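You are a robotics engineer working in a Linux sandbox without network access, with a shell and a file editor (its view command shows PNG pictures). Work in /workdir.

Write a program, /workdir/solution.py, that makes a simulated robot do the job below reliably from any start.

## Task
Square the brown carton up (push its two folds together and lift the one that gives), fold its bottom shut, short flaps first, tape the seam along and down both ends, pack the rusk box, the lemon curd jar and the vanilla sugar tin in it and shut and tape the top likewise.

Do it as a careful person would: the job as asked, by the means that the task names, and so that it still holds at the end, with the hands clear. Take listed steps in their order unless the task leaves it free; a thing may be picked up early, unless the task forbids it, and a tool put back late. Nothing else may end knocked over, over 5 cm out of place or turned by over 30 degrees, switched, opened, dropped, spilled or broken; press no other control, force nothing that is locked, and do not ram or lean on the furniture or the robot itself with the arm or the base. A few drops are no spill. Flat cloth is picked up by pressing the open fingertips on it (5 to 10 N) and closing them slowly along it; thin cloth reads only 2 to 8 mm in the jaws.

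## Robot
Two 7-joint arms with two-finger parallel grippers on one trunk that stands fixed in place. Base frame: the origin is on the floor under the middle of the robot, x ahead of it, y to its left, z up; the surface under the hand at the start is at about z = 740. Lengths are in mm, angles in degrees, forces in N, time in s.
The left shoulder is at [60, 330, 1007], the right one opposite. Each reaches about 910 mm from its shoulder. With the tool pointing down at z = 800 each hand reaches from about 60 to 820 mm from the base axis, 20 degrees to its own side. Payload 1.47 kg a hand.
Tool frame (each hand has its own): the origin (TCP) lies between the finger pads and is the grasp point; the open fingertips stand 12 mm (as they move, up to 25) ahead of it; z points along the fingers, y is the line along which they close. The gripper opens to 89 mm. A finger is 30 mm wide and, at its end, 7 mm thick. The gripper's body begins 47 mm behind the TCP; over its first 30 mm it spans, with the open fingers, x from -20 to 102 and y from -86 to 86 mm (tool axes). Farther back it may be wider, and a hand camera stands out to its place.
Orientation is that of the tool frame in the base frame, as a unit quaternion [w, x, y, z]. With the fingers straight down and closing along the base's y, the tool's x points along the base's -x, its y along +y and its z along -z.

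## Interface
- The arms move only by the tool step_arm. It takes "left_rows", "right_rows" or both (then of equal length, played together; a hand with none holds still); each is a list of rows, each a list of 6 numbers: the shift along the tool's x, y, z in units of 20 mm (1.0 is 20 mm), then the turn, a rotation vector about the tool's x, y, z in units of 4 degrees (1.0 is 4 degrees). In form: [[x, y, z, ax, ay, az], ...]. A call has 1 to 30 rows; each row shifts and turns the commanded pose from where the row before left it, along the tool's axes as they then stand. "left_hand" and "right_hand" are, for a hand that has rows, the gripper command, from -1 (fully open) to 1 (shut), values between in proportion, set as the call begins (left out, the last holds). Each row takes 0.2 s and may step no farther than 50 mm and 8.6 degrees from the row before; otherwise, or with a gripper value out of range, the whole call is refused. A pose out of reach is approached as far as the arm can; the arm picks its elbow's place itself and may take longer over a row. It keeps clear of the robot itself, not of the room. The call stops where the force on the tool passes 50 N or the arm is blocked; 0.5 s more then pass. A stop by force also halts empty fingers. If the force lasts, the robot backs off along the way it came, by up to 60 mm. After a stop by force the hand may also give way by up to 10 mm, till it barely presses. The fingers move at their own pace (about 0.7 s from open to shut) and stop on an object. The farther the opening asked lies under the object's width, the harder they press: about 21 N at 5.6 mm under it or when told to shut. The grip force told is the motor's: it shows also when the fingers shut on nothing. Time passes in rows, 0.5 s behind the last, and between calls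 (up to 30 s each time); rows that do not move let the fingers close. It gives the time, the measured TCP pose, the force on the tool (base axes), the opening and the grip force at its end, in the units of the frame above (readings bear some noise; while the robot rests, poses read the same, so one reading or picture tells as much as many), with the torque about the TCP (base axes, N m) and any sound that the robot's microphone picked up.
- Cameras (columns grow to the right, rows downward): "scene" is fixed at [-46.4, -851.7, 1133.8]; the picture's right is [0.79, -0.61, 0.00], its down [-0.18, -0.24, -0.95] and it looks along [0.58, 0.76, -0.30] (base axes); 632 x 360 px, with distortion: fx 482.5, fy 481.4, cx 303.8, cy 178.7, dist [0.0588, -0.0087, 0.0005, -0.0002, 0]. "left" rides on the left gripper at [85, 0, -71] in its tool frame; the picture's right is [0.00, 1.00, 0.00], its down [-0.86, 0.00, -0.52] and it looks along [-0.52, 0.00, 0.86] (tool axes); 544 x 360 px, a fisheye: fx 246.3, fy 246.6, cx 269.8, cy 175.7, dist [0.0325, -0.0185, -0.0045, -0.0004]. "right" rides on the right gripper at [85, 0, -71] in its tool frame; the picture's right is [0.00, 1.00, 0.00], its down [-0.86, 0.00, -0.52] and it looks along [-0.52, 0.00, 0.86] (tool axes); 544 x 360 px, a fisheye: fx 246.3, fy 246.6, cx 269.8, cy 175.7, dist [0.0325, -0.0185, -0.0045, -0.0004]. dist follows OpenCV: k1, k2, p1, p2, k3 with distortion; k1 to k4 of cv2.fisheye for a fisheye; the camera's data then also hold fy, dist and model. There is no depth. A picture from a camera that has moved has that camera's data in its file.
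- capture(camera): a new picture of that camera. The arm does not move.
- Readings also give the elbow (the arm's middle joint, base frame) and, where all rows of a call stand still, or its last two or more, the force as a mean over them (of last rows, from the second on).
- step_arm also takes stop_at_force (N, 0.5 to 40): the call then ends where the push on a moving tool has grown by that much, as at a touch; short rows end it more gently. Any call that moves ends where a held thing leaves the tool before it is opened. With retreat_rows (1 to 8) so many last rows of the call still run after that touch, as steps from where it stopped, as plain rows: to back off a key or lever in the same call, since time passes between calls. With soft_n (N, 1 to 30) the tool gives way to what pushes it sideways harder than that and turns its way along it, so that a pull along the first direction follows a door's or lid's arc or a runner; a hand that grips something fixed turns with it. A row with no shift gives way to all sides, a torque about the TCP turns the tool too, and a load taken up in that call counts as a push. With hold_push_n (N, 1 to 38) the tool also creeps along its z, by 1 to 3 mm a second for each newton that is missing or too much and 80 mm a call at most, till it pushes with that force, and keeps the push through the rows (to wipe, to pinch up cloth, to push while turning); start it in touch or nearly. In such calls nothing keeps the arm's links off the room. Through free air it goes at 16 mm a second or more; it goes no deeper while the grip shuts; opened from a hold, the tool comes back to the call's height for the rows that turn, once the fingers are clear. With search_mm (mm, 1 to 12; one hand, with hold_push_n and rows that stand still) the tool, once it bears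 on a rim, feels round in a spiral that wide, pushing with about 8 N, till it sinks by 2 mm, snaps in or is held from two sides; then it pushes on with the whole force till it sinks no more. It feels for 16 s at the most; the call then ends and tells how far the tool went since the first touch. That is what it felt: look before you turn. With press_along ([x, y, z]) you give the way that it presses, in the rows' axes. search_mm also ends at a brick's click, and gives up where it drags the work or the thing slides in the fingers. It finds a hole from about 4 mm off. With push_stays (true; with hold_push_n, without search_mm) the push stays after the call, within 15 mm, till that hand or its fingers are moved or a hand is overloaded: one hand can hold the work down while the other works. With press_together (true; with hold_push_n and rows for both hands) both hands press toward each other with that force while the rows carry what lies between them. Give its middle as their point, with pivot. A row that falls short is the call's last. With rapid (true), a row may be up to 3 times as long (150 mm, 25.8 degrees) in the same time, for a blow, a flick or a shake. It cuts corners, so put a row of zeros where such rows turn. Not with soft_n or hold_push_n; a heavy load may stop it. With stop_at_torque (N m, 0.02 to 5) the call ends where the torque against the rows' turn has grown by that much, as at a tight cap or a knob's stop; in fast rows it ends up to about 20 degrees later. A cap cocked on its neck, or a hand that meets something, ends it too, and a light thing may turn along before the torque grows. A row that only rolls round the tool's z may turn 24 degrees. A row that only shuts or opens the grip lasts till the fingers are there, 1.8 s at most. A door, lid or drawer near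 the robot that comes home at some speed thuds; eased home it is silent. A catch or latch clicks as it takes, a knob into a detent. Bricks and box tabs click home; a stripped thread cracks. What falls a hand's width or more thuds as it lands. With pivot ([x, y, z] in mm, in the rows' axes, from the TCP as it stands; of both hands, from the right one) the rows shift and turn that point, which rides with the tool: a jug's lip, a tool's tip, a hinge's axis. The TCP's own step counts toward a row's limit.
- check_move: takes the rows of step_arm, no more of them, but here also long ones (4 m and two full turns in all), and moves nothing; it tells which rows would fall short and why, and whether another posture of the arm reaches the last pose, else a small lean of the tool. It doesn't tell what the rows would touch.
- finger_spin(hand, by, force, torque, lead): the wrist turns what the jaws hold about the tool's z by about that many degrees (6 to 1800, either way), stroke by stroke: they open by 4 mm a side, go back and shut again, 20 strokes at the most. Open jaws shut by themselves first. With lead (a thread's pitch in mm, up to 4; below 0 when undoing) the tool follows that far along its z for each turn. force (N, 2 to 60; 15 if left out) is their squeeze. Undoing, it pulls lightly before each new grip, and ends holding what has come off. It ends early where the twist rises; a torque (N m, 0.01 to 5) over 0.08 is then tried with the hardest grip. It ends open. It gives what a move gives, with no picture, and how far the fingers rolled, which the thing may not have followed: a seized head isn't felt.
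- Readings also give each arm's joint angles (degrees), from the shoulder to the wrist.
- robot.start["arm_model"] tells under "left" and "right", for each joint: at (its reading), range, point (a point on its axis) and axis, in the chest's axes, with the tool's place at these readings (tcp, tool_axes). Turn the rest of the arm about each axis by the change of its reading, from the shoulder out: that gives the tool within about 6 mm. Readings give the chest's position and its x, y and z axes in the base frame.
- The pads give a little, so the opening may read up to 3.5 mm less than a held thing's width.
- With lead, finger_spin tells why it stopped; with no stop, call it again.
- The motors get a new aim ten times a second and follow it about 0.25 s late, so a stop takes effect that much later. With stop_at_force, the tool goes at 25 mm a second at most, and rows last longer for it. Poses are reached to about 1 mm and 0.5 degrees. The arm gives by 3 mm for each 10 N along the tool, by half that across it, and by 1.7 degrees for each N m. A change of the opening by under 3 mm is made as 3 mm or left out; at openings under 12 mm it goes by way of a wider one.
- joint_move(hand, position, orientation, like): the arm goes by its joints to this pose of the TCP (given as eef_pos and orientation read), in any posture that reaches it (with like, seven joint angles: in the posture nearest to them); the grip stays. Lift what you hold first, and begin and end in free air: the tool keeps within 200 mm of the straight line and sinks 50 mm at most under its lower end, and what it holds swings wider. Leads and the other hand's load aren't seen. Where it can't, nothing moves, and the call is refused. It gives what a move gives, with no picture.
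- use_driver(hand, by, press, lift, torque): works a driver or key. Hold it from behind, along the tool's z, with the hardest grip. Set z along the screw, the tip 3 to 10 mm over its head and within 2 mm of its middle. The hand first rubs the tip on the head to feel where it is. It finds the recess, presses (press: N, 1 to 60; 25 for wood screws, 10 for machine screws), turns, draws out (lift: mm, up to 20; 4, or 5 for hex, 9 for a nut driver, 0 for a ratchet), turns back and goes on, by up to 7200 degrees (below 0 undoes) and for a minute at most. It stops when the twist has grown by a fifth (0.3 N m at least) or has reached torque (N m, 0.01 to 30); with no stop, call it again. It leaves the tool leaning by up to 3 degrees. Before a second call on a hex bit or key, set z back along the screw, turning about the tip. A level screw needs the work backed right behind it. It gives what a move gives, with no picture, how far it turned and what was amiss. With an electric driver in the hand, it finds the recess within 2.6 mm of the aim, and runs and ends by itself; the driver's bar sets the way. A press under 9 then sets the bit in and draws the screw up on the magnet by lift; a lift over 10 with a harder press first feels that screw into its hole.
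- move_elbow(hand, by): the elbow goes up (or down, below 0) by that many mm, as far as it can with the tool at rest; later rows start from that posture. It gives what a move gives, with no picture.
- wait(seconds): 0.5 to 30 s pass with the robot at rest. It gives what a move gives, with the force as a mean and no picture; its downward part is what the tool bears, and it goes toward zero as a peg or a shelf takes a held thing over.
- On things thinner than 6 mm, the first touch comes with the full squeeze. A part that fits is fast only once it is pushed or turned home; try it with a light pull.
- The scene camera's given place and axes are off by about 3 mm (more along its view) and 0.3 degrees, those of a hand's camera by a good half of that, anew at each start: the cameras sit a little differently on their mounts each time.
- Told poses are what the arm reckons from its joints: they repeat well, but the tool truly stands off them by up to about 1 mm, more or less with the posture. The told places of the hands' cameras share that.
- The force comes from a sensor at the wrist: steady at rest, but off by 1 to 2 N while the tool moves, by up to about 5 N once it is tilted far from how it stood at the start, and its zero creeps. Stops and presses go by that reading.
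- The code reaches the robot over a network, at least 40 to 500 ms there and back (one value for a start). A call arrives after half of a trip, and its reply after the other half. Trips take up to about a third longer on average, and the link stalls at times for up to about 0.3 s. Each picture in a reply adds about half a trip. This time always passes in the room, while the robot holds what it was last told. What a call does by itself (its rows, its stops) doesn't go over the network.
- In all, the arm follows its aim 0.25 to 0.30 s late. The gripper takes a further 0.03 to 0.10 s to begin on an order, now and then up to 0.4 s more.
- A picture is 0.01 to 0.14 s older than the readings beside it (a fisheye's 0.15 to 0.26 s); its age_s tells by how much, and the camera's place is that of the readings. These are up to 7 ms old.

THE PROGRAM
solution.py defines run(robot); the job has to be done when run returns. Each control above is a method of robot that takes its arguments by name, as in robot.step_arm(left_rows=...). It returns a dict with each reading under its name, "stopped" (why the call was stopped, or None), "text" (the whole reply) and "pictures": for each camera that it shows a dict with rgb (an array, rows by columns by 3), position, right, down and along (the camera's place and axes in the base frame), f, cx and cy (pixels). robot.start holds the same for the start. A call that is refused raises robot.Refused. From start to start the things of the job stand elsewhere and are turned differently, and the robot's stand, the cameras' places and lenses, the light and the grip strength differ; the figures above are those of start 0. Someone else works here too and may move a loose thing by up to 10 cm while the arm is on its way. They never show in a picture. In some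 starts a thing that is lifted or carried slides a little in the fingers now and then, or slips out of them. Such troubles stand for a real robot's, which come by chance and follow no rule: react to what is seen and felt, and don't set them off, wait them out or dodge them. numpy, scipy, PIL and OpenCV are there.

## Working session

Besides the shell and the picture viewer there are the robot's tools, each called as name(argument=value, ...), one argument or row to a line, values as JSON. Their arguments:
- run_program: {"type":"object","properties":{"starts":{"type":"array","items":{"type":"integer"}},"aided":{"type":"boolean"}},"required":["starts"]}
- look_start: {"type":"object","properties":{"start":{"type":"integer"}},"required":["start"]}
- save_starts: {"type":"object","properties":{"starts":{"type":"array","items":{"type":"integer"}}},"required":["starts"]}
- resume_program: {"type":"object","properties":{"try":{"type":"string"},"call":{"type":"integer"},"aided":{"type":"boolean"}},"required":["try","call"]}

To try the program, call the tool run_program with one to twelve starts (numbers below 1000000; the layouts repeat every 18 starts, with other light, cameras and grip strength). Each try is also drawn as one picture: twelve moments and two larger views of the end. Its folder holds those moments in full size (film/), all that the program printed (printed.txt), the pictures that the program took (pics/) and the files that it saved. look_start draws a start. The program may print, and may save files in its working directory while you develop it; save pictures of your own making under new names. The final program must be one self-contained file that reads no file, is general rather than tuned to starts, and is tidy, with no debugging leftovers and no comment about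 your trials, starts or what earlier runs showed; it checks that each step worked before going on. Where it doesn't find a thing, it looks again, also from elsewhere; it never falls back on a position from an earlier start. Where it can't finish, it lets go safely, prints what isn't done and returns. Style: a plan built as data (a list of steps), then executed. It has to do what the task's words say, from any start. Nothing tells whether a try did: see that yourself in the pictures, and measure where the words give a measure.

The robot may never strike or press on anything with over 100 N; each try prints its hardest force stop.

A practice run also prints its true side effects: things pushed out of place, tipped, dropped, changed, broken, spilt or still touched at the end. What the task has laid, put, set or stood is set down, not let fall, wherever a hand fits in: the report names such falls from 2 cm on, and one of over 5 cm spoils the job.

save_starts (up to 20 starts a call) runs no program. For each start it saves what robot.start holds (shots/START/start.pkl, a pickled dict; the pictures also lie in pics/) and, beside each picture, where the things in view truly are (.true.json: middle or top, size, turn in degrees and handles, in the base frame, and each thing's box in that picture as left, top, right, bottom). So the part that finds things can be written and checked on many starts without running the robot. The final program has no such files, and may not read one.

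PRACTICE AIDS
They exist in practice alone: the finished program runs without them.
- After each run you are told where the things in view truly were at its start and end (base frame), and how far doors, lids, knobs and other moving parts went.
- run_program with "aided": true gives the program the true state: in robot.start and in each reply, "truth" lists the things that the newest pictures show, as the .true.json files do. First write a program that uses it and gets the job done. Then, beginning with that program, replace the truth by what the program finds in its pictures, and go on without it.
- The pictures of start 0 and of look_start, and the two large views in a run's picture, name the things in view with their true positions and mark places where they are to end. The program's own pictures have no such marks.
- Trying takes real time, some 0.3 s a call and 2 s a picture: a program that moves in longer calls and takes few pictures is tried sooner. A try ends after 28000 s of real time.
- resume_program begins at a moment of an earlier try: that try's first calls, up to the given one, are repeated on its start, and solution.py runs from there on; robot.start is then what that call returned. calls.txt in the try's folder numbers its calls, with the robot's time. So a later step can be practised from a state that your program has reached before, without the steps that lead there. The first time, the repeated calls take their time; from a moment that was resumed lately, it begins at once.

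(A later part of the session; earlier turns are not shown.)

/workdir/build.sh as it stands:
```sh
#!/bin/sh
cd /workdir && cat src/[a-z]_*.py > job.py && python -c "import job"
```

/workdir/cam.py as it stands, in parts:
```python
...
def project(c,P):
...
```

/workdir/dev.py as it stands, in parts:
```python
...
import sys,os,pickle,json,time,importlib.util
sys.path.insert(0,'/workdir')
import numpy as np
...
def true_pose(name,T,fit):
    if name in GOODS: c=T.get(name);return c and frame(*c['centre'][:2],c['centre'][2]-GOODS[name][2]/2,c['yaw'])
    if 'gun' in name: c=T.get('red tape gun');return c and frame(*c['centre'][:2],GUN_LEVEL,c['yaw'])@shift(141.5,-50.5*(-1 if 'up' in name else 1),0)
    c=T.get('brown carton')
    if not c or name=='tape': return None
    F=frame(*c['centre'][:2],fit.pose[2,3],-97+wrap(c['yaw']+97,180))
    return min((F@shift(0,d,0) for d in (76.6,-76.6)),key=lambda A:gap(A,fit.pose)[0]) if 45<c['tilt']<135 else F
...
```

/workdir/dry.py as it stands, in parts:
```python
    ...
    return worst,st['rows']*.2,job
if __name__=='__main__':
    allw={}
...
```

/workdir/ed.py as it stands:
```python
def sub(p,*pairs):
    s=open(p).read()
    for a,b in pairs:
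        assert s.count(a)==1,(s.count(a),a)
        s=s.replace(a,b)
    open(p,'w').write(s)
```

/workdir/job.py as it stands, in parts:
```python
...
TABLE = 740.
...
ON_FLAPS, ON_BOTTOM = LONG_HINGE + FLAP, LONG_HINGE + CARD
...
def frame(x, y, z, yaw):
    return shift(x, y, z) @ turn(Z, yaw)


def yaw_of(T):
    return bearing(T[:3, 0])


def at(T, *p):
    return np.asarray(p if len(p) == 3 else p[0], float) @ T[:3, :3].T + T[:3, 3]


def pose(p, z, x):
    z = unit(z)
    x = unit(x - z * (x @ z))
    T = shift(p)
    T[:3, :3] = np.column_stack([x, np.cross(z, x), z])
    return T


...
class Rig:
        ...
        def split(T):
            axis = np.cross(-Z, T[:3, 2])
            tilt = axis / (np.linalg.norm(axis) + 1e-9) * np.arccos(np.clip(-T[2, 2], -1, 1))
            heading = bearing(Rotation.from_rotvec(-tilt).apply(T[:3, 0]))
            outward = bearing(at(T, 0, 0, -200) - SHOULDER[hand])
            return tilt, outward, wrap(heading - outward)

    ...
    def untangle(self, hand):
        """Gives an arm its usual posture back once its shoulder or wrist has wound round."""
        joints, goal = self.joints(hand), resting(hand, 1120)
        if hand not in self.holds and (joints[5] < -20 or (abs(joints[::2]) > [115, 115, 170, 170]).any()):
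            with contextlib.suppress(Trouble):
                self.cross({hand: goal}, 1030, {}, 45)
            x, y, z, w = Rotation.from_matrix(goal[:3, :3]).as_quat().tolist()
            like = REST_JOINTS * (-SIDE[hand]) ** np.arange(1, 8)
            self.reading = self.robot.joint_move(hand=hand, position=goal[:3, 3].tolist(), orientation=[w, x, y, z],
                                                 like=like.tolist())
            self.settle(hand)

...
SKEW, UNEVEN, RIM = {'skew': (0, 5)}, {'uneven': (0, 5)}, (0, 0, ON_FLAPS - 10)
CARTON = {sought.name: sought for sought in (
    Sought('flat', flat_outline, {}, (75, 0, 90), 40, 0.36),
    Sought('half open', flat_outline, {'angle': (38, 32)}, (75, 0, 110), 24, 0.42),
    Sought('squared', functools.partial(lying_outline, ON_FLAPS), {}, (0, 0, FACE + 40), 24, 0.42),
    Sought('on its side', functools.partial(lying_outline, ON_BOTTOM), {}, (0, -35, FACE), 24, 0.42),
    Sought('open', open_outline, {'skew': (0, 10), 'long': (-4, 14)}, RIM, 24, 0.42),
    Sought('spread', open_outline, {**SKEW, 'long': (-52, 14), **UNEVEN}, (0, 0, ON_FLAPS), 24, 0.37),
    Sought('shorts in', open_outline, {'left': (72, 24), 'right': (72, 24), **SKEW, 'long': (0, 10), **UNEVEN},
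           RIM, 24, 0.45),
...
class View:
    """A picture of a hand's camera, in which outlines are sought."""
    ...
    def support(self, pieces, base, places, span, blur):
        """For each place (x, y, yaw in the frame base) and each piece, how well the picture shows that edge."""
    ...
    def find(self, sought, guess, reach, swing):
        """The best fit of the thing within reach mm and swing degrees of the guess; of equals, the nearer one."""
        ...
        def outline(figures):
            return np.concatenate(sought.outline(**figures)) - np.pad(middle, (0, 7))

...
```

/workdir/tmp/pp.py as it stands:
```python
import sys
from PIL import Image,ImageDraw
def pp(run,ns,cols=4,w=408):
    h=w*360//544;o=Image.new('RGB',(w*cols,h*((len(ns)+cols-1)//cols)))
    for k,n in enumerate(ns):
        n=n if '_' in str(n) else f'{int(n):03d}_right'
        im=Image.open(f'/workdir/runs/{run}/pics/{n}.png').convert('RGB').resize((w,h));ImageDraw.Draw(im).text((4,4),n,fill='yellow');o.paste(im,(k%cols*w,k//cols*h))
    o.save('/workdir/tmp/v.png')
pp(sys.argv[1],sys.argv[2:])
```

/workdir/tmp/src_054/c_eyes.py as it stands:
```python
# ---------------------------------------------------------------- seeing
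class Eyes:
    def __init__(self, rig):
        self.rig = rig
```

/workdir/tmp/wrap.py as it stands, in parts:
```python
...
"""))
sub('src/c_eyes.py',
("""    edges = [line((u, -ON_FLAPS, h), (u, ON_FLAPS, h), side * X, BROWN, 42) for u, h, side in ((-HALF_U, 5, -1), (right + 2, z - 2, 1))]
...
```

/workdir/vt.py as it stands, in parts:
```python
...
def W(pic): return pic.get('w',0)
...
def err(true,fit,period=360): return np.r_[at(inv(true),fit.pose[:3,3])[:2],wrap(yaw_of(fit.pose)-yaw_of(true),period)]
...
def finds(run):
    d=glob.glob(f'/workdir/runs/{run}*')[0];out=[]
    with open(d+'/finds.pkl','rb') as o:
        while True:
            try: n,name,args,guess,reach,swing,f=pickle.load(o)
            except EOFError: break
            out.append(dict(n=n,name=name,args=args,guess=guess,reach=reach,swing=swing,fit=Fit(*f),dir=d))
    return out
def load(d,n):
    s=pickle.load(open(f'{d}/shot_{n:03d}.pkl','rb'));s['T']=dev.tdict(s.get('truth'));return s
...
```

```bash
cd /workdir && cat > tmp/q1.py <<'E'
import sys,json,numpy as np,cam
sys.path.insert(0,'/workdir')
from job import *
for n in (374,377,400,422,452,464):
    c=cam.load(f'/workdir/runs/087_start3003/pics/{n}_right.png')
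    v=View(c,0 if n<380 else 89)
    f=v.find(CARTON['shorts in'],frame(*c['position'][:2],TABLE+ON_BOTTOM,-97),80,24)
    print(n,np.round(c['position']),np.round(f.pose[:3,3],1),round(yaw_of(f.pose),1),{k:round(float(x),1) for k,x in f.figures.items()},round(f.score,2))
E
PYTHONPATH=. python tmp/q1.py; sed -n 1,200p src/a_base.py; cat dev.py; ls runs/087_start3005/pics/*.png | xargs -n1 basename | tr '\n' ' '
```

```text
"""Squares up a flat carton, shuts and tapes its bottom, packs it, shuts and tapes its top.

Lengths are in mm, angles in degrees, poses are 4 x 4 matrices in the base frame.
A carton frame has x (called u) along the seam to the robot's right, y (v) away from the robot, z up.
The gun frame lies in the roller's middle, x out of the nose, y to the tape roll, z out of the open side.
"""
import collections
import contextlib
import functools
import itertools
import re

import cv2
import numpy as np
from scipy import ndimage
from scipy.spatial.transform import Rotation

X, Y, Z = np.eye(3)
HANDS = ('left', 'right')
SIDE = {'left': -1, 'right': 1}
SHOULDER = {'left': np.array([60., 330., 1007.]), 'right': np.array([60., -330., 1007.])}
WRIST, CAMERA = np.array([0., 0., -270.]), np.array([85., 0., -71.])
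TABLE = 740.

HALF_U, HALF_V, CARD = 110., 75., 3.3
END, FACE = HALF_U + CARD, HALF_V + CARD
SHORT_HINGE, LONG_HINGE, FLAP = 45., 50., 76.
ON_FLAPS, ON_BOTTOM = LONG_HINGE + FLAP, LONG_HINGE + CARD

ROLLER, HUB_RADIUS, HANDLE_WIDTH, GUN_LEVEL = 12., 37., 22., TABLE + 29.5
HANDLE = np.array([-196., 33., 0.])
HUB, NOSE, HANDLE_END = np.array([-106., 58.5, 0.]), np.array([12., 0., -29.5]), -246.
FIRST_LEG, LAST_LEG, TAPE_WIDTH = 60., 70., 48.

BOARD = TABLE + 10
GOODS = {'rusk box': (115., 52., 40.), 'lemon curd jar': (52., 52., 45.), 'vanilla sugar tin': (56., 56., 40.)}


class Trouble(Exception):
    """A step did not come out as it should."""


class Dropped(Trouble):
    """What a hand held has left its fingers."""


def require(condition, complaint):
    if not condition:
        raise Trouble(complaint)


# ---------------------------------------------------------------- poses

inv = np.linalg.inv


def sin(degrees):
    return np.sin(np.radians(degrees))


def cos(degrees):
    return np.cos(np.radians(degrees))


def unit(v):
    return np.asarray(v, float) / np.linalg.norm(v)


def wrap(degrees, period=360.):
    return (degrees + period / 2) % period - period / 2


def bearing(v):
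    return float(np.degrees(np.arctan2(v[1], v[0])))


def toward(degrees):
    return np.array([cos(degrees), sin(degrees), 0.])


def shift(*d):
    T = np.eye(4)
    T[:3, 3] = d if len(d) == 3 else d[0]
    return T


def turn(axis, degrees):
    T = np.eye(4)
    T[:3, :3] = Rotation.from_rotvec(unit(axis) * np.radians(degrees)).as_matrix()
    return T


def frame(x, y, z, yaw):
    return shift(x, y, z) @ turn(Z, yaw)


def yaw_of(T):
    return bearing(T[:3, 0])


def at(T, *p):
    return np.asarray(p if len(p) == 3 else p[0], float) @ T[:3, :3].T + T[:3, 3]


def pose(p, z, x):
    z = unit(z)
    x = unit(x - z * (x @ z))
    T = shift(p)
    T[:3, :3] = np.column_stack([x, np.cross(z, x), z])
    return T


def downward(p, heading, lean=0., lean_to=0.):
    """A tool that points down, its x at the given heading, its body leaning to the bearing lean_to."""
    return shift(p) @ turn(toward(lean_to + 90), lean) @ pose(np.zeros(3), -Z, toward(heading))


def gap(A, B):
    angle = np.degrees(Rotation.from_matrix(A[:3, :3].T @ B[:3, :3]).magnitude())
    return np.linalg.norm(B[:3, 3] - A[:3, 3]), angle


def between(A, B, s):
    T = shift(A[:3, 3] + s * (B[:3, 3] - A[:3, 3]))
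    step = Rotation.from_matrix(A[:3, :3].T @ B[:3, :3]).as_rotvec()
    T[:3, :3] = A[:3, :3] @ Rotation.from_rotvec(s * step).as_matrix()
    return T


def raised(T, by):
    return shift(0, 0, by) @ T


def steps(a, b, size):
    """Values from just after a to b, no farther apart than size."""
    return np.linspace(a, b, int(np.ceil(abs(b - a) / size)) + 1)[1:]


def tip_length(width):
    return float(np.interp(width, [0, 20, 45, 67, 80, 89], [24.6, 25, 23.7, 20, 16, 12.4]))


def touching(T, point, where):
    """T moved so that the given point of the tool lies at where."""
    return shift(np.asarray(where, float) - at(T, point)) @ T


"""dev wrapper: builds job.py from src/, truth-driven eyes, logging, resume at step boundaries"""
import sys,os,pickle,json,time,importlib.util
sys.path.insert(0,'/workdir')
import numpy as np
import job as J
from job import *
np.set_printoptions(precision=1,suppress=True,linewidth=200)
def tdict(t):
    if isinstance(t,dict): t=t.get('things',t)
    return {x['name'].replace('brown carton ',''):x for x in (t or [])}
def brief(T):
    c=T.get('brown carton')
    return (f"{c['centre']} {c['yaw']} {c['tilt']} " if c else '')+' '.join(f"{''.join(w[0] for w in k.split()) if 'bottom' not in k else k[0]+'Bf'}={x['now']:.0f}" for k,x in sorted(T.items()) if 'now' in x)
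class Counter:
    def __init__(s,robot): s.r=robot;s.n=0;s.start=robot.start;s.Refused=robot.Refused;s.last=None;s.moved=0;s.shots=[];s.tag='';s.w={}
    def __getattr__(s,k):
        f=getattr(s.r,k)
        def g(**a):
            r=f(**a);s.n+=1;s.last=r;s.w.update({h:r[h+'_width'] for h in HANDS if h+'_width' in r})
            if k=='capture':
                s.shots=s.shots[-1:];s.shots.append(dict(tool={h:(r[h+'_eef_pos'],r[h+'_orientation']) for h in HANDS if h+'_eef_pos' in r},n=s.n,tag=s.tag,cam=a['camera'],pic={**r['pictures'][a['camera']],'w':s.w.get(a['camera'],0)},truth=r.get('truth')))
                pickle.dump(s.shots[-1],open(f'shot_{s.n:03d}.pkl','wb'))
            elif k not in('check_move','wait'):
                s.moved=s.n
                hs=[h for h in HANDS if h+'_rows' in a or a.get('hand')==h]
                print(f"  #{s.n} t{r['clock']:.0f} {k[:4]}{len(a.get(hs[0]+'_rows',[])) if hs else ''}",*[f"{h[0]}:{np.array(r[h+'_eef_pos']).round().astype(int)} F{np.array(r[h+'_force'])} w{r[h+'_width']:.0f} q{np.array(r[h+'_joint angles']).round().astype(int)}".replace('  ',' ').replace('  ',' ') for h in hs],(r['stopped'] or '')[:90],*[l for l in r['text'].split('\n') if 'sound' in l.lower()])
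            return r
        return g
def true_pose(name,T,fit):
    if name in GOODS: c=T.get(name);return c and frame(*c['centre'][:2],c['centre'][2]-GOODS[name][2]/2,c['yaw'])
    if 'gun' in name: c=T.get('red tape gun');return c and frame(*c['centre'][:2],GUN_LEVEL,c['yaw'])@shift(141.5,-50.5*(-1 if 'up' in name else 1),0)
    c=T.get('brown carton')
    if not c or name=='tape': return None
    F=frame(*c['centre'][:2],fit.pose[2,3],-97+wrap(c['yaw']+97,180))
    return min((F@shift(0,d,0) for d in (76.6,-76.6)),key=lambda A:gap(A,fit.pose)[0]) if 45<c['tilt']<135 else F
def spy(R):
    find=J.View.find
    def logged(s,sought,guess,reach,swing):
        t0=time.process_time();f=find(s,sought,guess,reach,swing);T=tdict(R.shots[-1]['truth']);true=true_pose(f.name,T,f);e=''
        if true is not None: e=f"err {np.r_[at(inv(true),f.pose[:3,3])[:2],0 if f.name in LIDS else wrap(yaw_of(f.pose)-yaw_of(true),180 if f.name in GOODS else 360)]}"
        fl=' '.join(w for w in brief(T).split() if '=' in w and (w.startswith('lw') or w[1:3]==('Bf' if f.pose[2,3]>830 else 'tf'))) if f.name in CARTON and f.figures else ''
        print(f"   SEE#{R.shots[-1]['n']} {f.name} {f.score:.2f} {f.pose[:3,3].round().astype(int)} {yaw_of(f.pose):.0f} {e}",*[f'{k}={v:.0f}' for k,v in f.figures.items()],'|',fl,f'{time.process_time()-t0:.1f}s')
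        with open('finds.pkl','ab') as o: pickle.dump((R.shots[-1]['n'],sought.name,sought.outline.args if hasattr(sought.outline,'args') else (),guess,reach,swing,tuple(f)),o)
        return f
    J.View.find=logged
import clear
TRACE=set()
def watch(job):
    rig=job.rig;play=rig.play
    def logged(paths,grips,**o):
        w={h:grips.get(h,rig.width(h)) for h in HANDS};n=len(next(iter(paths.values())));d=[];g=[];low=[]
        for k in [*range(0,n,2),n-1]:
            T={h:paths[h][k] if h in paths else rig.aim[h] for h in HANDS}
            d.append(clear.hands(T['left'],w['left'],T['right'],w['right']))
            if job.in_hand is not None:
                G=at(T['right']@inv(job.in_hand),clear.GUN)
                g.append(clear.tree(int(w['left']/5)*5).query(at(inv(T['left']),G))[0].min())
        if min(d)<25 or (g and min(g)<25): print(f'   ! hands {min(d):.0f} at row {2*np.argmin(d)}/{n}',f'gun-left {min(g):.0f} at {2*np.argmin(g)}' if g else '')
        r=play(paths,grips,**o)
        if rig.robot.step in TRACE:
            rig.robot.capture(camera='scene');print('      >',brief(tdict(rig.robot.last.get('truth'))))
        return r
    rig.play=logged
def session(robot,plan=None,resume=None,stop=None,most=6):
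    """resume=(run, k): k-th executed step of that run"""
    out=sys.stdout;sys.stdout=open('log.txt','w',buffering=1)
    try: _session(robot,plan or J.PLAN,resume,stop,most)
    finally:
        sys.stdout=out;L=open('log.txt').read().split('\n')
        print([l for l in L if l.startswith('==')][-1][:90],*[l[:130] for l in L if l.startswith(('Could','While'))],sep='\n')
class Stop(Exception): pass
def _session(robot,plan,resume,stop,most):
    R=Counter(robot);job=J.Job(R);first=0;saved=[];watch(job);spy(R);fails=[0]
    if resume:
        saved=pickle.load(open(f'/workdir/runs/{resume[0]}/states.pkl','rb'))[:resume[1]+1]
        first,n,aim,holds,state=pickle.loads(saved.pop());R.n=R.moved=n;job.rig.aim=aim;job.rig.holds=holds;job.__dict__.update(state)
    def wrapped(i,st):
        def act(job,*a):
            saved.append(pickle.dumps((i,R.moved,job.rig.aim,job.rig.holds,{k:v for k,v in job.__dict__.items() if k not in('rig','eyes')})))
            pickle.dump(saved,open('states.pkl','wb'));R.step=i;R.tag=f'{i} {st.action.__name__}'
            print(f'== step {i} k{len(saved)-1} (resume call {R.moved})',st.what)
            if i==stop or fails[0]>=most: raise Stop
            try: st.action(job,*a)
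            except Trouble as e:
                fails[0]+=1;print('TROUBLE',e,'|',[x.lineno for x in __import__('traceback').extract_tb(e.__traceback__)][1:],job.rig.reading['text'][-150:].replace('\n',' '));R.tag='trouble'
                for c in('scene','right'): R.capture(camera=c);T=tdict(R.last.get('truth'));print('   TRUE',brief(T),*[f"{k}:{T[k]['centre']}{T[k]['yaw']},{T[k].get('tilt')}" for k in(*GOODS,'red tape gun') if k in T])
                raise
        return st._replace(action=act)
    try: print('== end; undone',len(J.execute(job,[wrapped(i,st) for i,st in enumerate(plan)],robot.Refused,first)))
    except Stop: pass
000_left.png 000_right.png 000_scene.png 005_left.png 007_left.png 010_left.png 013_right.png 016_right.png 022_right.png 027_right.png 039_right.png 052_right.png 087_right.png 090_right.png 109_right.png 113_right.png 125_right.png 129_right.png 149_right.png 153_right.png 160_right.png 165_right.png 169_right.png 193_right.png 204_right.png 208_left.png 210_right.png 215_right.png 229_right.png 231_right.png 245_right.png 249_right.png 263_right.png 267_right.png 274_left.png 278_left.png 292_right.png 295_right.png 301_left.png 307_right.png 320_right.png 322_right.png 327_left.png 333_right.png 343_right.png 348_left.png 351_left.png 355_left.png 359_left.png 362_left.png 365_left.png 368_right.png 372_right.png 375_right.png 380_right.png 383_right.png 386_right.png 392_right.png 397_left.png 400_left.png 403_left.png 408_left.png 411_left.png 414_left.png 417_right.png 421_right.png 424_right.png 428_right.png 431_right.png 434_right.png 442_right.png 447_left.png 450_left.png 453_left.png 457_left.png 460_left.png 463_left.png 467_right.png 471_right.png 474_right.png 478_right.png 481_right.png 484_right.png 491_right.png 497_left.png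 500_left.png 503_left.png 507_left.png 510_left.png 513_left.png 516_right.png 520_right.png 523_right.png 527_right.png 530_right.png 534_right.png Traceback (most recent call last):
  File "/workdir/tmp/q1.py", line 1, in <module>
    import sys,json,numpy as np,cam
  File "/workdir/cam.py", line 1, in <module>
    import numpy as np, json, cv2
ModuleNotFoundError: No module named 'cv2'
```

```bash
cd /workdir && echo $PYTHONPATH; sed -i '1i import sys;sys.path.insert(0,"/workdir")' tmp/q1.py; python tmp/q1.py; python tmp/pp.py 087_start3005 327_left 333 343 348_left 351_left 355_left 359_left 365_left 368 372 375 386
```

```text
374 [ 416. -209. 1210.] [ 415.5 -205.2  793.3] -96.4 {'left': 58.4, 'right': 92.6, 'skew': -3.6, 'long': -14.5, 'uneven': -0.5} 0.49
377 [ 416. -209. 1210.] [ 416.5 -204.5  793.3] -97.3 {'left': 61.0, 'right': 107.0, 'skew': -2.3, 'long': -13.0, 'uneven': -1.6} 0.47
400 [ 432. -207. 1208.] [ 438.3 -208.9  793.3] -95.6 {'left': 103.3, 'right': 103.1, 'skew': 3.4, 'long': 2.0, 'uneven': -1.6} 0.48
422 [ 439. -210. 1209.] [ 434.8 -209.5  793.3] -96.6 {'left': 69.2, 'right': 86.6, 'skew': 3.2, 'long': -3.5, 'uneven': -1.5} 0.43
452 [ 439. -211. 1208.] [ 444.2 -214.5  793.3] -96.9 {'left': 97.0, 'right': 105.2, 'skew': 0.5, 'long': 2.1, 'uneven': -1.1} 0.47
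464 [ 420. -213. 1209.] [ 421.4 -211.5  793.3] -96.4 {'left': 101.7, 'right': 85.1, 'skew': 1.1, 'long': -14.0, 'uneven': -4.0} 0.5
```

View /workdir/tmp/v.png

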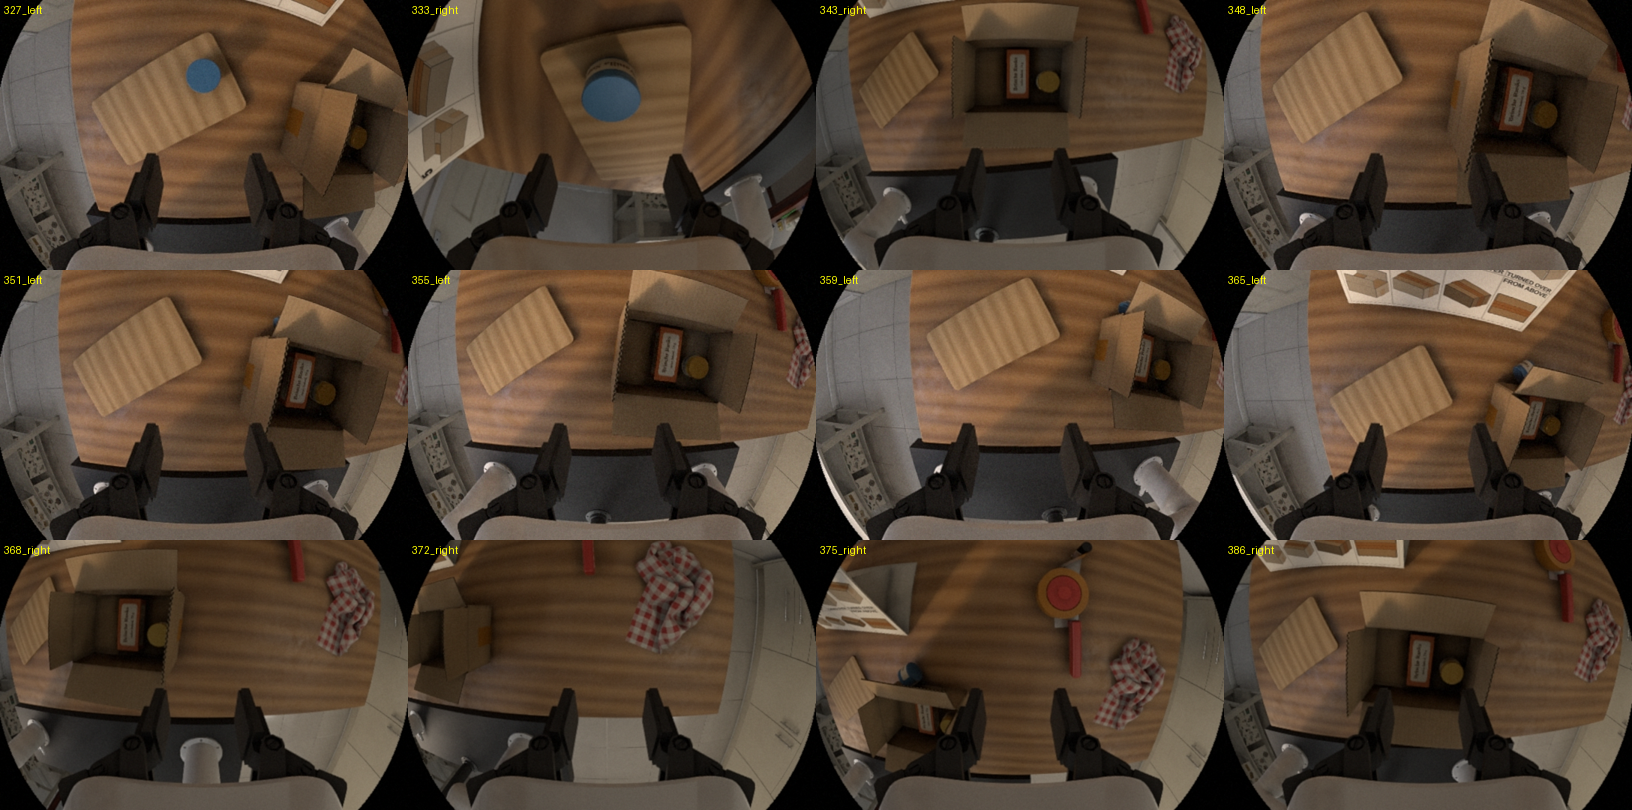

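```bash
cd /workdir && cat vt.py; cat > tmp/q2.py <<'E'
import sys,json,numpy as np,cam,cv2
from PIL import Image,ImageDraw
from job import *
def over(c,sought,f,K=4,box=(130,5,400,205)):
    im=Image.fromarray(np.clip(c['rgb']*1.5,0,255).astype(np.uint8)).crop(box).resize(((box[2]-box[0])*K,(box[3]-box[1])*K),Image.BICUBIC);d=ImageDraw.Draw(im)
    P=np.concatenate(sought.outline(**f.figures))
    v=View(c,0);s=v.support(P,f.pose,np.zeros((1,3)),3,1.5)[0]
    for p,q in zip(P,s):
        for x,y in (cam.project(c,at(f.pose,p[:,:3]))-box[:2]+.5)*K: d.ellipse([x-2,y-2,x+2,y+2],fill=(int(255*(1-q)),int(255*q),0))
    return im
if __name__=='__main__':
    ims=[]
    for n,st in ((364,'open'),(377,'shorts in'),(400,'shorts in'),(464,'shorts in')):
        c=cam.load(f'/workdir/runs/087_start3003/pics/{n}_right.png')
        v=View(c,0 if n<380 else 89)
        f=v.find(CARTON[st],frame(*c['position'][:2],TABLE+ON_BOTTOM,-97),80,24)
        print(n,np.round(c['position']),np.round(f.pose[:3,3],1),round(yaw_of(f.pose),1),{k:round(float(x),1) for k,x in f.figures.items()},round(f.score,2))
        ims.append(np.array(over(c,CARTON[st],f,3)))
    Image.fromarray(np.vstack([np.hstack(ims[:2]),np.hstack(ims[2:])])).save('tmp/v.png')
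E
python tmp/q2.py
```

```text
"""vision tests on saved shots"""
import sys,glob,pickle,time,functools
import numpy as np,cv2,cam,dev,lay
from PIL import Image,ImageDraw
from job import *
def W(pic): return pic.get('w',0)
def shots(runs,f):
    for run in runs:
        for p in sorted(glob.glob(f'/workdir/runs/{run}*/shot_*.pkl')):
            s=pickle.load(open(p,'rb'))
            if s['cam']!='scene' and f(s): s['run']=p.split('/')[-2];s['T']=dev.tdict(s.get('truth'));yield s
def draw(pic,outline,fit,text='',k=2):
    im=Image.fromarray(pic['rgb']).resize((544*k,360*k),Image.BICUBIC);d=ImageDraw.Draw(im)
    P=np.concatenate(outline(**fit.figures));uv=cam.project(pic,at(fit.pose,P[...,:3]))
    s=View(pic,W(pic)).support(P,fit.pose,np.zeros((1,3)),3,1.5)[0]
    for q,w in zip(uv,s):
        for u,v in q: d.ellipse([(u+.5)*k-1.2,(v+.5)*k-1.2,(u+.5)*k+1.2,(v+.5)*k+1.2],fill=(0,255,0) if w>.5 else (255,255,0) if w>.3 else (255,0,255))
    d.text((3,3),text,fill='yellow');return im
def sheet(ims,cols,crop=None):
    if crop: ims=[i.crop(crop) for i in ims]
    w,h=ims[0].size;o=Image.new('RGB',(w*cols,h*((len(ims)+cols-1)//cols)))
    for k,i in enumerate(ims): o.paste(i,(k%cols*w,k//cols*h))
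    o.save('/workdir/tmp/v.png')
def err(true,fit,period=360): return np.r_[at(inv(true),fit.pose[:3,3])[:2],wrap(yaw_of(fit.pose)-yaw_of(true),period)]
K={"taped on side":"on side","bottom up":"open","bottom short":"shorts in","top short":"shorts in","shut":"held","taped bottom up":"shut"}
def box_true(s):
    c=s["T"]["brown carton"];up=45<c["tilt"]<135;z=c["centre"][2] if up else TABLE+FACE
    F=frame(*c["centre"][:2],z+(1.3 if z<800 else 0),-97+wrap(c["yaw"]+97,180))
    if up: return F@shift(0,76.6*(1 if z>830 else -1),0)
    return F
def gun_true(c): return frame(*c['centre'][:2],GUN_LEVEL,c['yaw'])@shift(141.5,-50.5,0)
def sought_of(name,args):
    if name=='tape': return TAPE[args[0]]
    if name in CARTON: return CARTON[name]
    if name in WARES: return WARES[name]
    return [g for g in GUN.values() if g.name==name][0]
def finds(run):
    d=glob.glob(f'/workdir/runs/{run}*')[0];out=[]
    with open(d+'/finds.pkl','rb') as o:
        while True:
            try: n,name,args,guess,reach,swing,f=pickle.load(o)
            except EOFError: break
            out.append(dict(n=n,name=name,args=args,guess=guess,reach=reach,swing=swing,fit=Fit(*f),dir=d))
    return out
def load(d,n):
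    s=pickle.load(open(f'{d}/shot_{n:03d}.pkl','rb'));s['T']=dev.tdict(s.get('truth'));return s
def show(items,cols=2,k=1.5,redo=False,crop=None):
    """items: (run,n,name or None)"""
    ims=[]
    for run,n,name in items:
        d=glob.glob(f'/workdir/runs/{run}*')[0];s=load(d,n)
        F=[f for f in finds(run) if f['n']==n and f['name']==name]
        if not F:
            im=Image.fromarray(s['pic']['rgb']).resize((1088,720),Image.BICUBIC);ImageDraw.Draw(im).text((3,3),f'{run} {n}',fill='yellow')
        else:
            f=F[-1];so=sought_of(f['name'],f['args']);fit=View(s['pic'],W(s['pic'])).find(so,f['guess'],f['reach'],f['swing']) if redo else f['fit']
            im=draw(s['pic'],so.outline,fit,f'{run} {n} {name} {fit.score:.2f}')
        if crop: im=im.crop(crop)
        ims.append(im.resize((int(im.width*k/2),int(im.height*k/2)),Image.LANCZOS))
    sheet(ims,cols)
364 [ 418. -206. 1209.] [ 415.2 -207.7  793.3] -95.4 {'skew': 2.3, 'long': -14.9} 0.58
377 [ 416. -209. 1210.] [ 416.5 -204.5  793.3] -97.3 {'left': 61.0, 'right': 107.0, 'skew': -2.3, 'long': -13.0, 'uneven': -1.6} 0.47
400 [ 432. -207. 1208.] [ 438.3 -208.9  793.3] -95.6 {'left': 103.3, 'right': 103.1, 'skew': 3.4, 'long': 2.0, 'uneven': -1.6} 0.48
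464 [ 420. -213. 1209.] [ 421.4 -211.5  793.3] -96.4 {'left': 101.7, 'right': 85.1, 'skew': 1.1, 'long': -14.0, 'uneven': -4.0} 0.5
```

View /workdir/tmp/v.png

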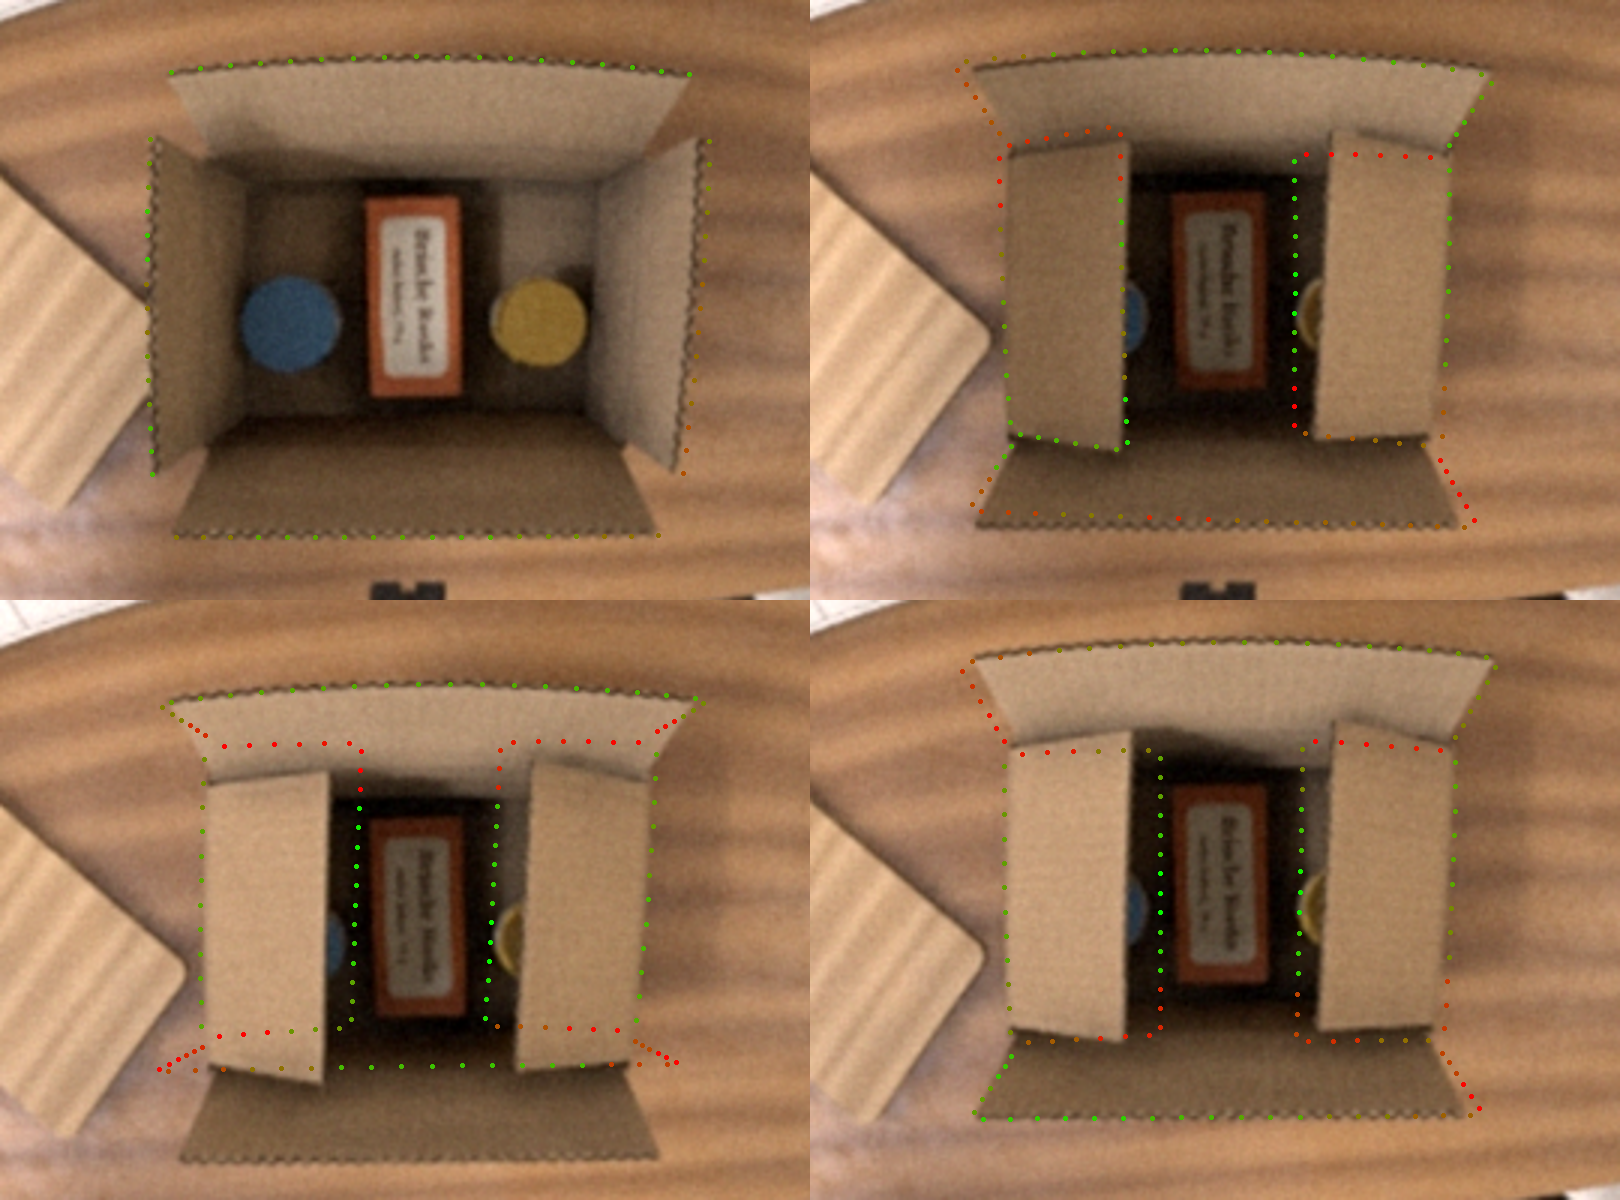

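```bash
cd /workdir && ls -d runs/*/finds.pkl | cut -d/ -f2 | tr '\n' ' '; cat > tmp/q3.py <<'E'
import sys,glob,numpy as np
from vt import *
np.set_printoptions(precision=0,suppress=True,linewidth=200)
out=[]
for d in sorted(glob.glob('/workdir/runs/06[79]*')+glob.glob('/workdir/runs/070*')):
    run=d.split('/')[-1]
    try: F=finds(run)
    except Exception as e: continue
    lo=None
    for f in F:
        if f['name']=='open' and f['fit'].score>.42 and not any(g['n']==f['n'] and g['name']=='shorts in' and g['fit'].score/.45>f['fit'].score/.42 for g in F): lo=f['fit'].figures['long']
        if f['name']=='shorts in' and f['fit'].score>.35:
            s=load(d,f['n']);T=s['T']
            if 'brown carton' not in T or 'fold' not in s['tag']: continue
            fl={k:round(v['now']) for k,v in T.items() if 'now' in v}
            out.append((run,f['n'],lo,fl,s['tag']))
print(len(out));print(out[0],out[-1],sep='\n')
E
python tmp/q3.py
```

```text
055_start1 055_start16 055_start3 055_start9 056_start1 057_start1 058_start0 058_start16 058_start2 058_start4 058_start5 058_start9 059_start10 059_start11 059_start12 059_start13 059_start7 059_start8 060_start1 060_start14 060_start15 060_start17 060_start3 060_start6 061_start17 061_start3 061_start4 061_start8 062_start17 062_start4 062_start8 063_start17 063_start4 063_start8 064_start17 064_start4 064_start8 065_start22 065_start23 065_start34 067_start36 067_start37 067_start38 067_start39 067_start41 067_start42 067_start43 067_start44 067_start45 068_start42 068_start45 069_start46 069_start47 069_start48 069_start49 069_start50 069_start51 069_start52 069_start53 069_start54 069_start55 070_start56 070_start59 070_start66 073_start1012 075_start1012 121
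('067_start36', 89, np.float64(0.9600505063388354), {'left bottom flap': 0, 'left wall': 90, 'left top flap': 0, 'front bottom flap': 0, 'back bottom flap': 0, 'back wall': 90, 'right bottom flap': 0, 'back top flap': 0, 'front top flap': 2}, '5 fold_short_flaps')
('070_start66', 102, np.float64(0.26005050633883514), {'left bottom flap': 77, 'front bottom flap': 0, 'left wall': 89, 'back bottom flap': 0, 'right bottom flap': 75, 'left top flap': 0, 'back wall': 91, 'front top flap': 1, 'back top flap': 0}, '7 fold_long_flaps')
```

```bash
cd /workdir && cat > tmp/q4.py <<'E'
import sys,glob,numpy as np,pickle
from vt import *
np.set_printoptions(precision=0,suppress=True,linewidth=200)
out=[]
for d in sorted(glob.glob('/workdir/runs/060*')+glob.glob('/workdir/runs/06[5789]*')+glob.glob('/workdir/runs/070*')):
    run=d.split('/')[-1]
    try: F=finds(run)
    except Exception as e: continue
    lo=None
    for f in F:
        if f['name']=='open' and f['fit'].score>.42 and not any(g['n']==f['n'] and g['name']=='shorts in' and g['fit'].score/.45>f['fit'].score/.42 for g in F): lo=f['fit'].figures['long']
        if f['name']=='shorts in' and f['fit'].score>.3:
            s=load(d,f['n']);T=s['T']
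            if 'brown carton' not in T or 'fold' not in s['tag']: continue
            fl={k:v['now'] for k,v in T.items() if 'now' in v}
            w='top' if f['guess'][2,3]<830 else 'bottom'
            if fl.get(f'left {w} flap',0)<40 or max(fl.get(f'front {w} flap',0),fl.get(f'back {w} flap',0))>25: continue
            true=dev.true_pose('shorts in',T,f['fit'])
            out.append(dict(run=run,n=f['n'],lo=lo,fl={k.split()[0]:v for k,v in fl.items() if w in k},w=w,pic=s['pic'],guess=f['guess'],true=true))
pickle.dump(out,open('tmp/shorts.pkl','wb'))
print(len(out),sum(o['w']=='top' for o in out))
for o in out:
    if o['w']=='top': print(o['run'],o['n'],round(o['lo'],1),{k:round(v) for k,v in o['fl'].items()})
E
python tmp/q4.py | awk 'NR==1||NR%2==0'
```

```text
106 46
060_start1 319 -10.3 {'left': 61, 'back': -14, 'right': 62, 'front': -10}
060_start14 289 -10.0 {'left': 61, 'back': -10, 'right': 62, 'front': -13}
060_start15 303 -11.8 {'left': 61, 'back': -12, 'right': 62, 'front': -12}
060_start3 296 -10.9 {'left': 61, 'back': -9, 'right': 62, 'front': -14}
060_start6 300 -11.1 {'left': 62, 'back': -11, 'front': -12, 'right': 63}
067_start36 332 -10.2 {'left': 61, 'back': -12, 'right': 63, 'front': -11}
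067_start37 319 -10.8 {'left': 61, 'back': -10, 'right': 62, 'front': -14}
067_start38 315 -12.1 {'left': 61, 'back': -13, 'right': 62, 'front': -12}
067_start39 318 -11.1 {'left': 62, 'back': -10, 'right': 63, 'front': -14}
067_start41 309 -11.4 {'left': 62, 'back': -13, 'right': 63, 'front': -12}
067_start43 319 -12.3 {'left': 61, 'back': -11, 'front': -14, 'right': 62}
067_start44 330 -9.6 {'left': 61, 'back': -14, 'right': 63, 'front': -10}
067_start45 385 -11.4 {'left': 61, 'back': -9, 'right': 63, 'front': -15}
069_start46 316 -11.7 {'left': 62, 'back': -12, 'right': 62, 'front': -13}
069_start47 323 -12.4 {'left': 62, 'back': -12, 'right': 62, 'front': -13}
069_start48 321 -11.2 {'left': 61, 'back': -13, 'right': 63, 'front': -12}
069_start49 361 -12.4 {'left': 62, 'back': -13, 'right': 63, 'front': -12}
069_start50 320 -12.4 {'left': 62, 'back': -10, 'right': 62, 'front': -13}
069_start51 352 -12.8 {'left': 62, 'back': -15, 'right': 62, 'front': -10}
069_start52 318 -11.4 {'left': 61, 'back': -11, 'right': 62, 'front': -12}
069_start53 327 -11.7 {'left': 62, 'back': -12, 'right': 63, 'front': -13}
069_start54 363 -12.0 {'left': 61, 'back': -11, 'right': 61, 'front': -14}
069_start55 373 -11.3 {'left': 62, 'back': -14, 'right': 62, 'front': -12}
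```

```bash
cd /workdir && cat > tmp/q5.py <<'E'
import sys,glob,numpy as np,pickle,cam
from vt import *
from multiprocessing import Pool
np.set_printoptions(precision=1,suppress=True,linewidth=200)
D=pickle.load(open('tmp/shorts.pkl','rb'))
for n in (374,377,400,422,452,464):
    c=cam.load(f'/workdir/runs/087_start3003/pics/{n}_right.png');c['w']=0 if n<380 else 89
    D.append(dict(run='3003',n=n,lo=-14.9,fl=dict(left=62,right=62,back=-15,front=-14),w='3003',pic=c,guess=frame(416,-208,TABLE+ON_BOTTOM,-96),true=frame(416,-208,TABLE+ON_BOTTOM,-95.5)))
S=CARTON['shorts in']
V={'old':lambda lo:S.figures,
   'lo10':lambda lo:{**S.figures,'long':(lo,10)},
   'lo6':lambda lo:{**S.figures,'long':(lo,6)},
   'lo6 s68':lambda lo:{**S.figures,'long':(lo,6),'left':(68,16),'right':(68,16)},
   'fix-6':lambda lo:{**S.figures,'long':(-6,10),'left':(68,16),'right':(68,16)}}
def one(o):
    v=View(o['pic'],W(o['pic']));r=[]
    for k,g in V.items():
        f=v.find(S._replace(figures=g(o['lo'])),o['guess'],130,24);F=f.figures
        r.append([*err(o['true'],f),F['long']-(o['fl']['back']+o['fl']['front'])/2,min(F['left'],F['right']),max(F['left'],F['right']),f.score])
    return r
with Pool(2) as p: R=np.array(p.map(one,D))
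for w in ('bottom','top','3003'):
    m=np.array([o['w']==w for o in D])
    for i,k in enumerate(V):
        r=R[m,i];print(w,k.ljust(8),'max|e|',abs(r[:,:4]).max(0),'sd',r[:,:4].std(0),'short',r[:,4].min().round(),r[:,5].max().round(),'score %.2f %.2f'%(r[:,6].min(),r[:,6].mean()))
E
time python tmp/q5.py
```

```text
bottom old      max|e| [4.7 6.3 1.  1.1] sd [1.6 1.8 0.4 0.4] short 70.0 108.0 score 0.57 0.63
bottom lo10     max|e| [4.7 6.2 0.9 1.2] sd [1.6 1.8 0.4 0.4] short 70.0 108.0 score 0.57 0.63
bottom lo6      max|e| [4.7 6.2 0.9 1.5] sd [1.6 1.8 0.4 0.4] short 70.0 108.0 score 0.57 0.63
bottom lo6 s68  max|e| [4.9 6.2 0.9 1.5] sd [1.6 1.8 0.4 0.4] short 70.0 92.0 score 0.57 0.63
bottom fix-6    max|e| [4.6 6.4 0.9 1.5] sd [1.5 2.1 0.4 0.4] short 67.0 92.0 score 0.57 0.63
top old      max|e| [5.9 5.8 1.7 2. ] sd [1.3 2.4 0.6 0.6] short 60.0 108.0 score 0.53 0.59
top lo10     max|e| [6.1 5.4 1.2 1.7] sd [1.3 2.5 0.5 0.5] short 59.0 106.0 score 0.53 0.60
top lo6      max|e| [6.1 5.8 1.2 1.7] sd [1.3 2.5 0.5 0.6] short 59.0 107.0 score 0.53 0.60
top lo6 s68  max|e| [6.1 5.8 1.3 1.5] sd [1.4 2.3 0.5 0.6] short 58.0 92.0 score 0.53 0.60
top fix-6    max|e| [6.1 6.  1.3 1.4] sd [1.4 2.2 0.5 0.6] short 58.0 92.0 score 0.53 0.60
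3003 old      max|e| [ 2.6 12.6  1.7 14.9] sd [1.6 7.3 0.6 6.2] short 60.0 107.0 score 0.45 0.49
3003 lo10     max|e| [ 3.2 12.   1.7  1.1] sd [2.3 4.7 0.6 0.4] short 59.0 107.0 score 0.52 0.55
3003 lo6      max|e| [ 3.2 12.   1.8  1.1] sd [2.3 4.7 0.6 0.4] short 59.0 107.0 score 0.52 0.54
3003 lo6 s68  max|e| [ 3.7 12.   1.9  0.7] sd [2.7 4.5 0.7 0.2] short 61.0 92.0 score 0.52 0.55
3003 fix-6    max|e| [ 3.2 14.   1.8  0.5] sd [2.2 5.6 1.  0.2] short 64.0 92.0 score 0.51 0.54
real	8m45.403s
user	17m18.186s
sys	0m1.453s
```

```bash
cd /workdir && python - <<'E'
from ed import sub
sub('src/c_eyes.py',("{'left': (72, 24), 'right': (72, 24), **SKEW, 'long': (0, 10), **UNEVEN}","{'left': (68, 20), 'right': (68, 20), **SKEW, 'long': (-6, 10), **UNEVEN}"))
E
./build.sh && diff job.py solution.py; cp job.py solution.py && cp job.py keep/job_088.py; python -c "import solution"
```

```text
519c519
<     Sought('shorts in', open_outline, {'left': (68, 20), 'right': (68, 20), **SKEW, 'long': (-6, 10), **UNEVEN},
---
>     Sought('shorts in', open_outline, {'left': (72, 24), 'right': (72, 24), **SKEW, 'long': (0, 10), **UNEVEN},
```

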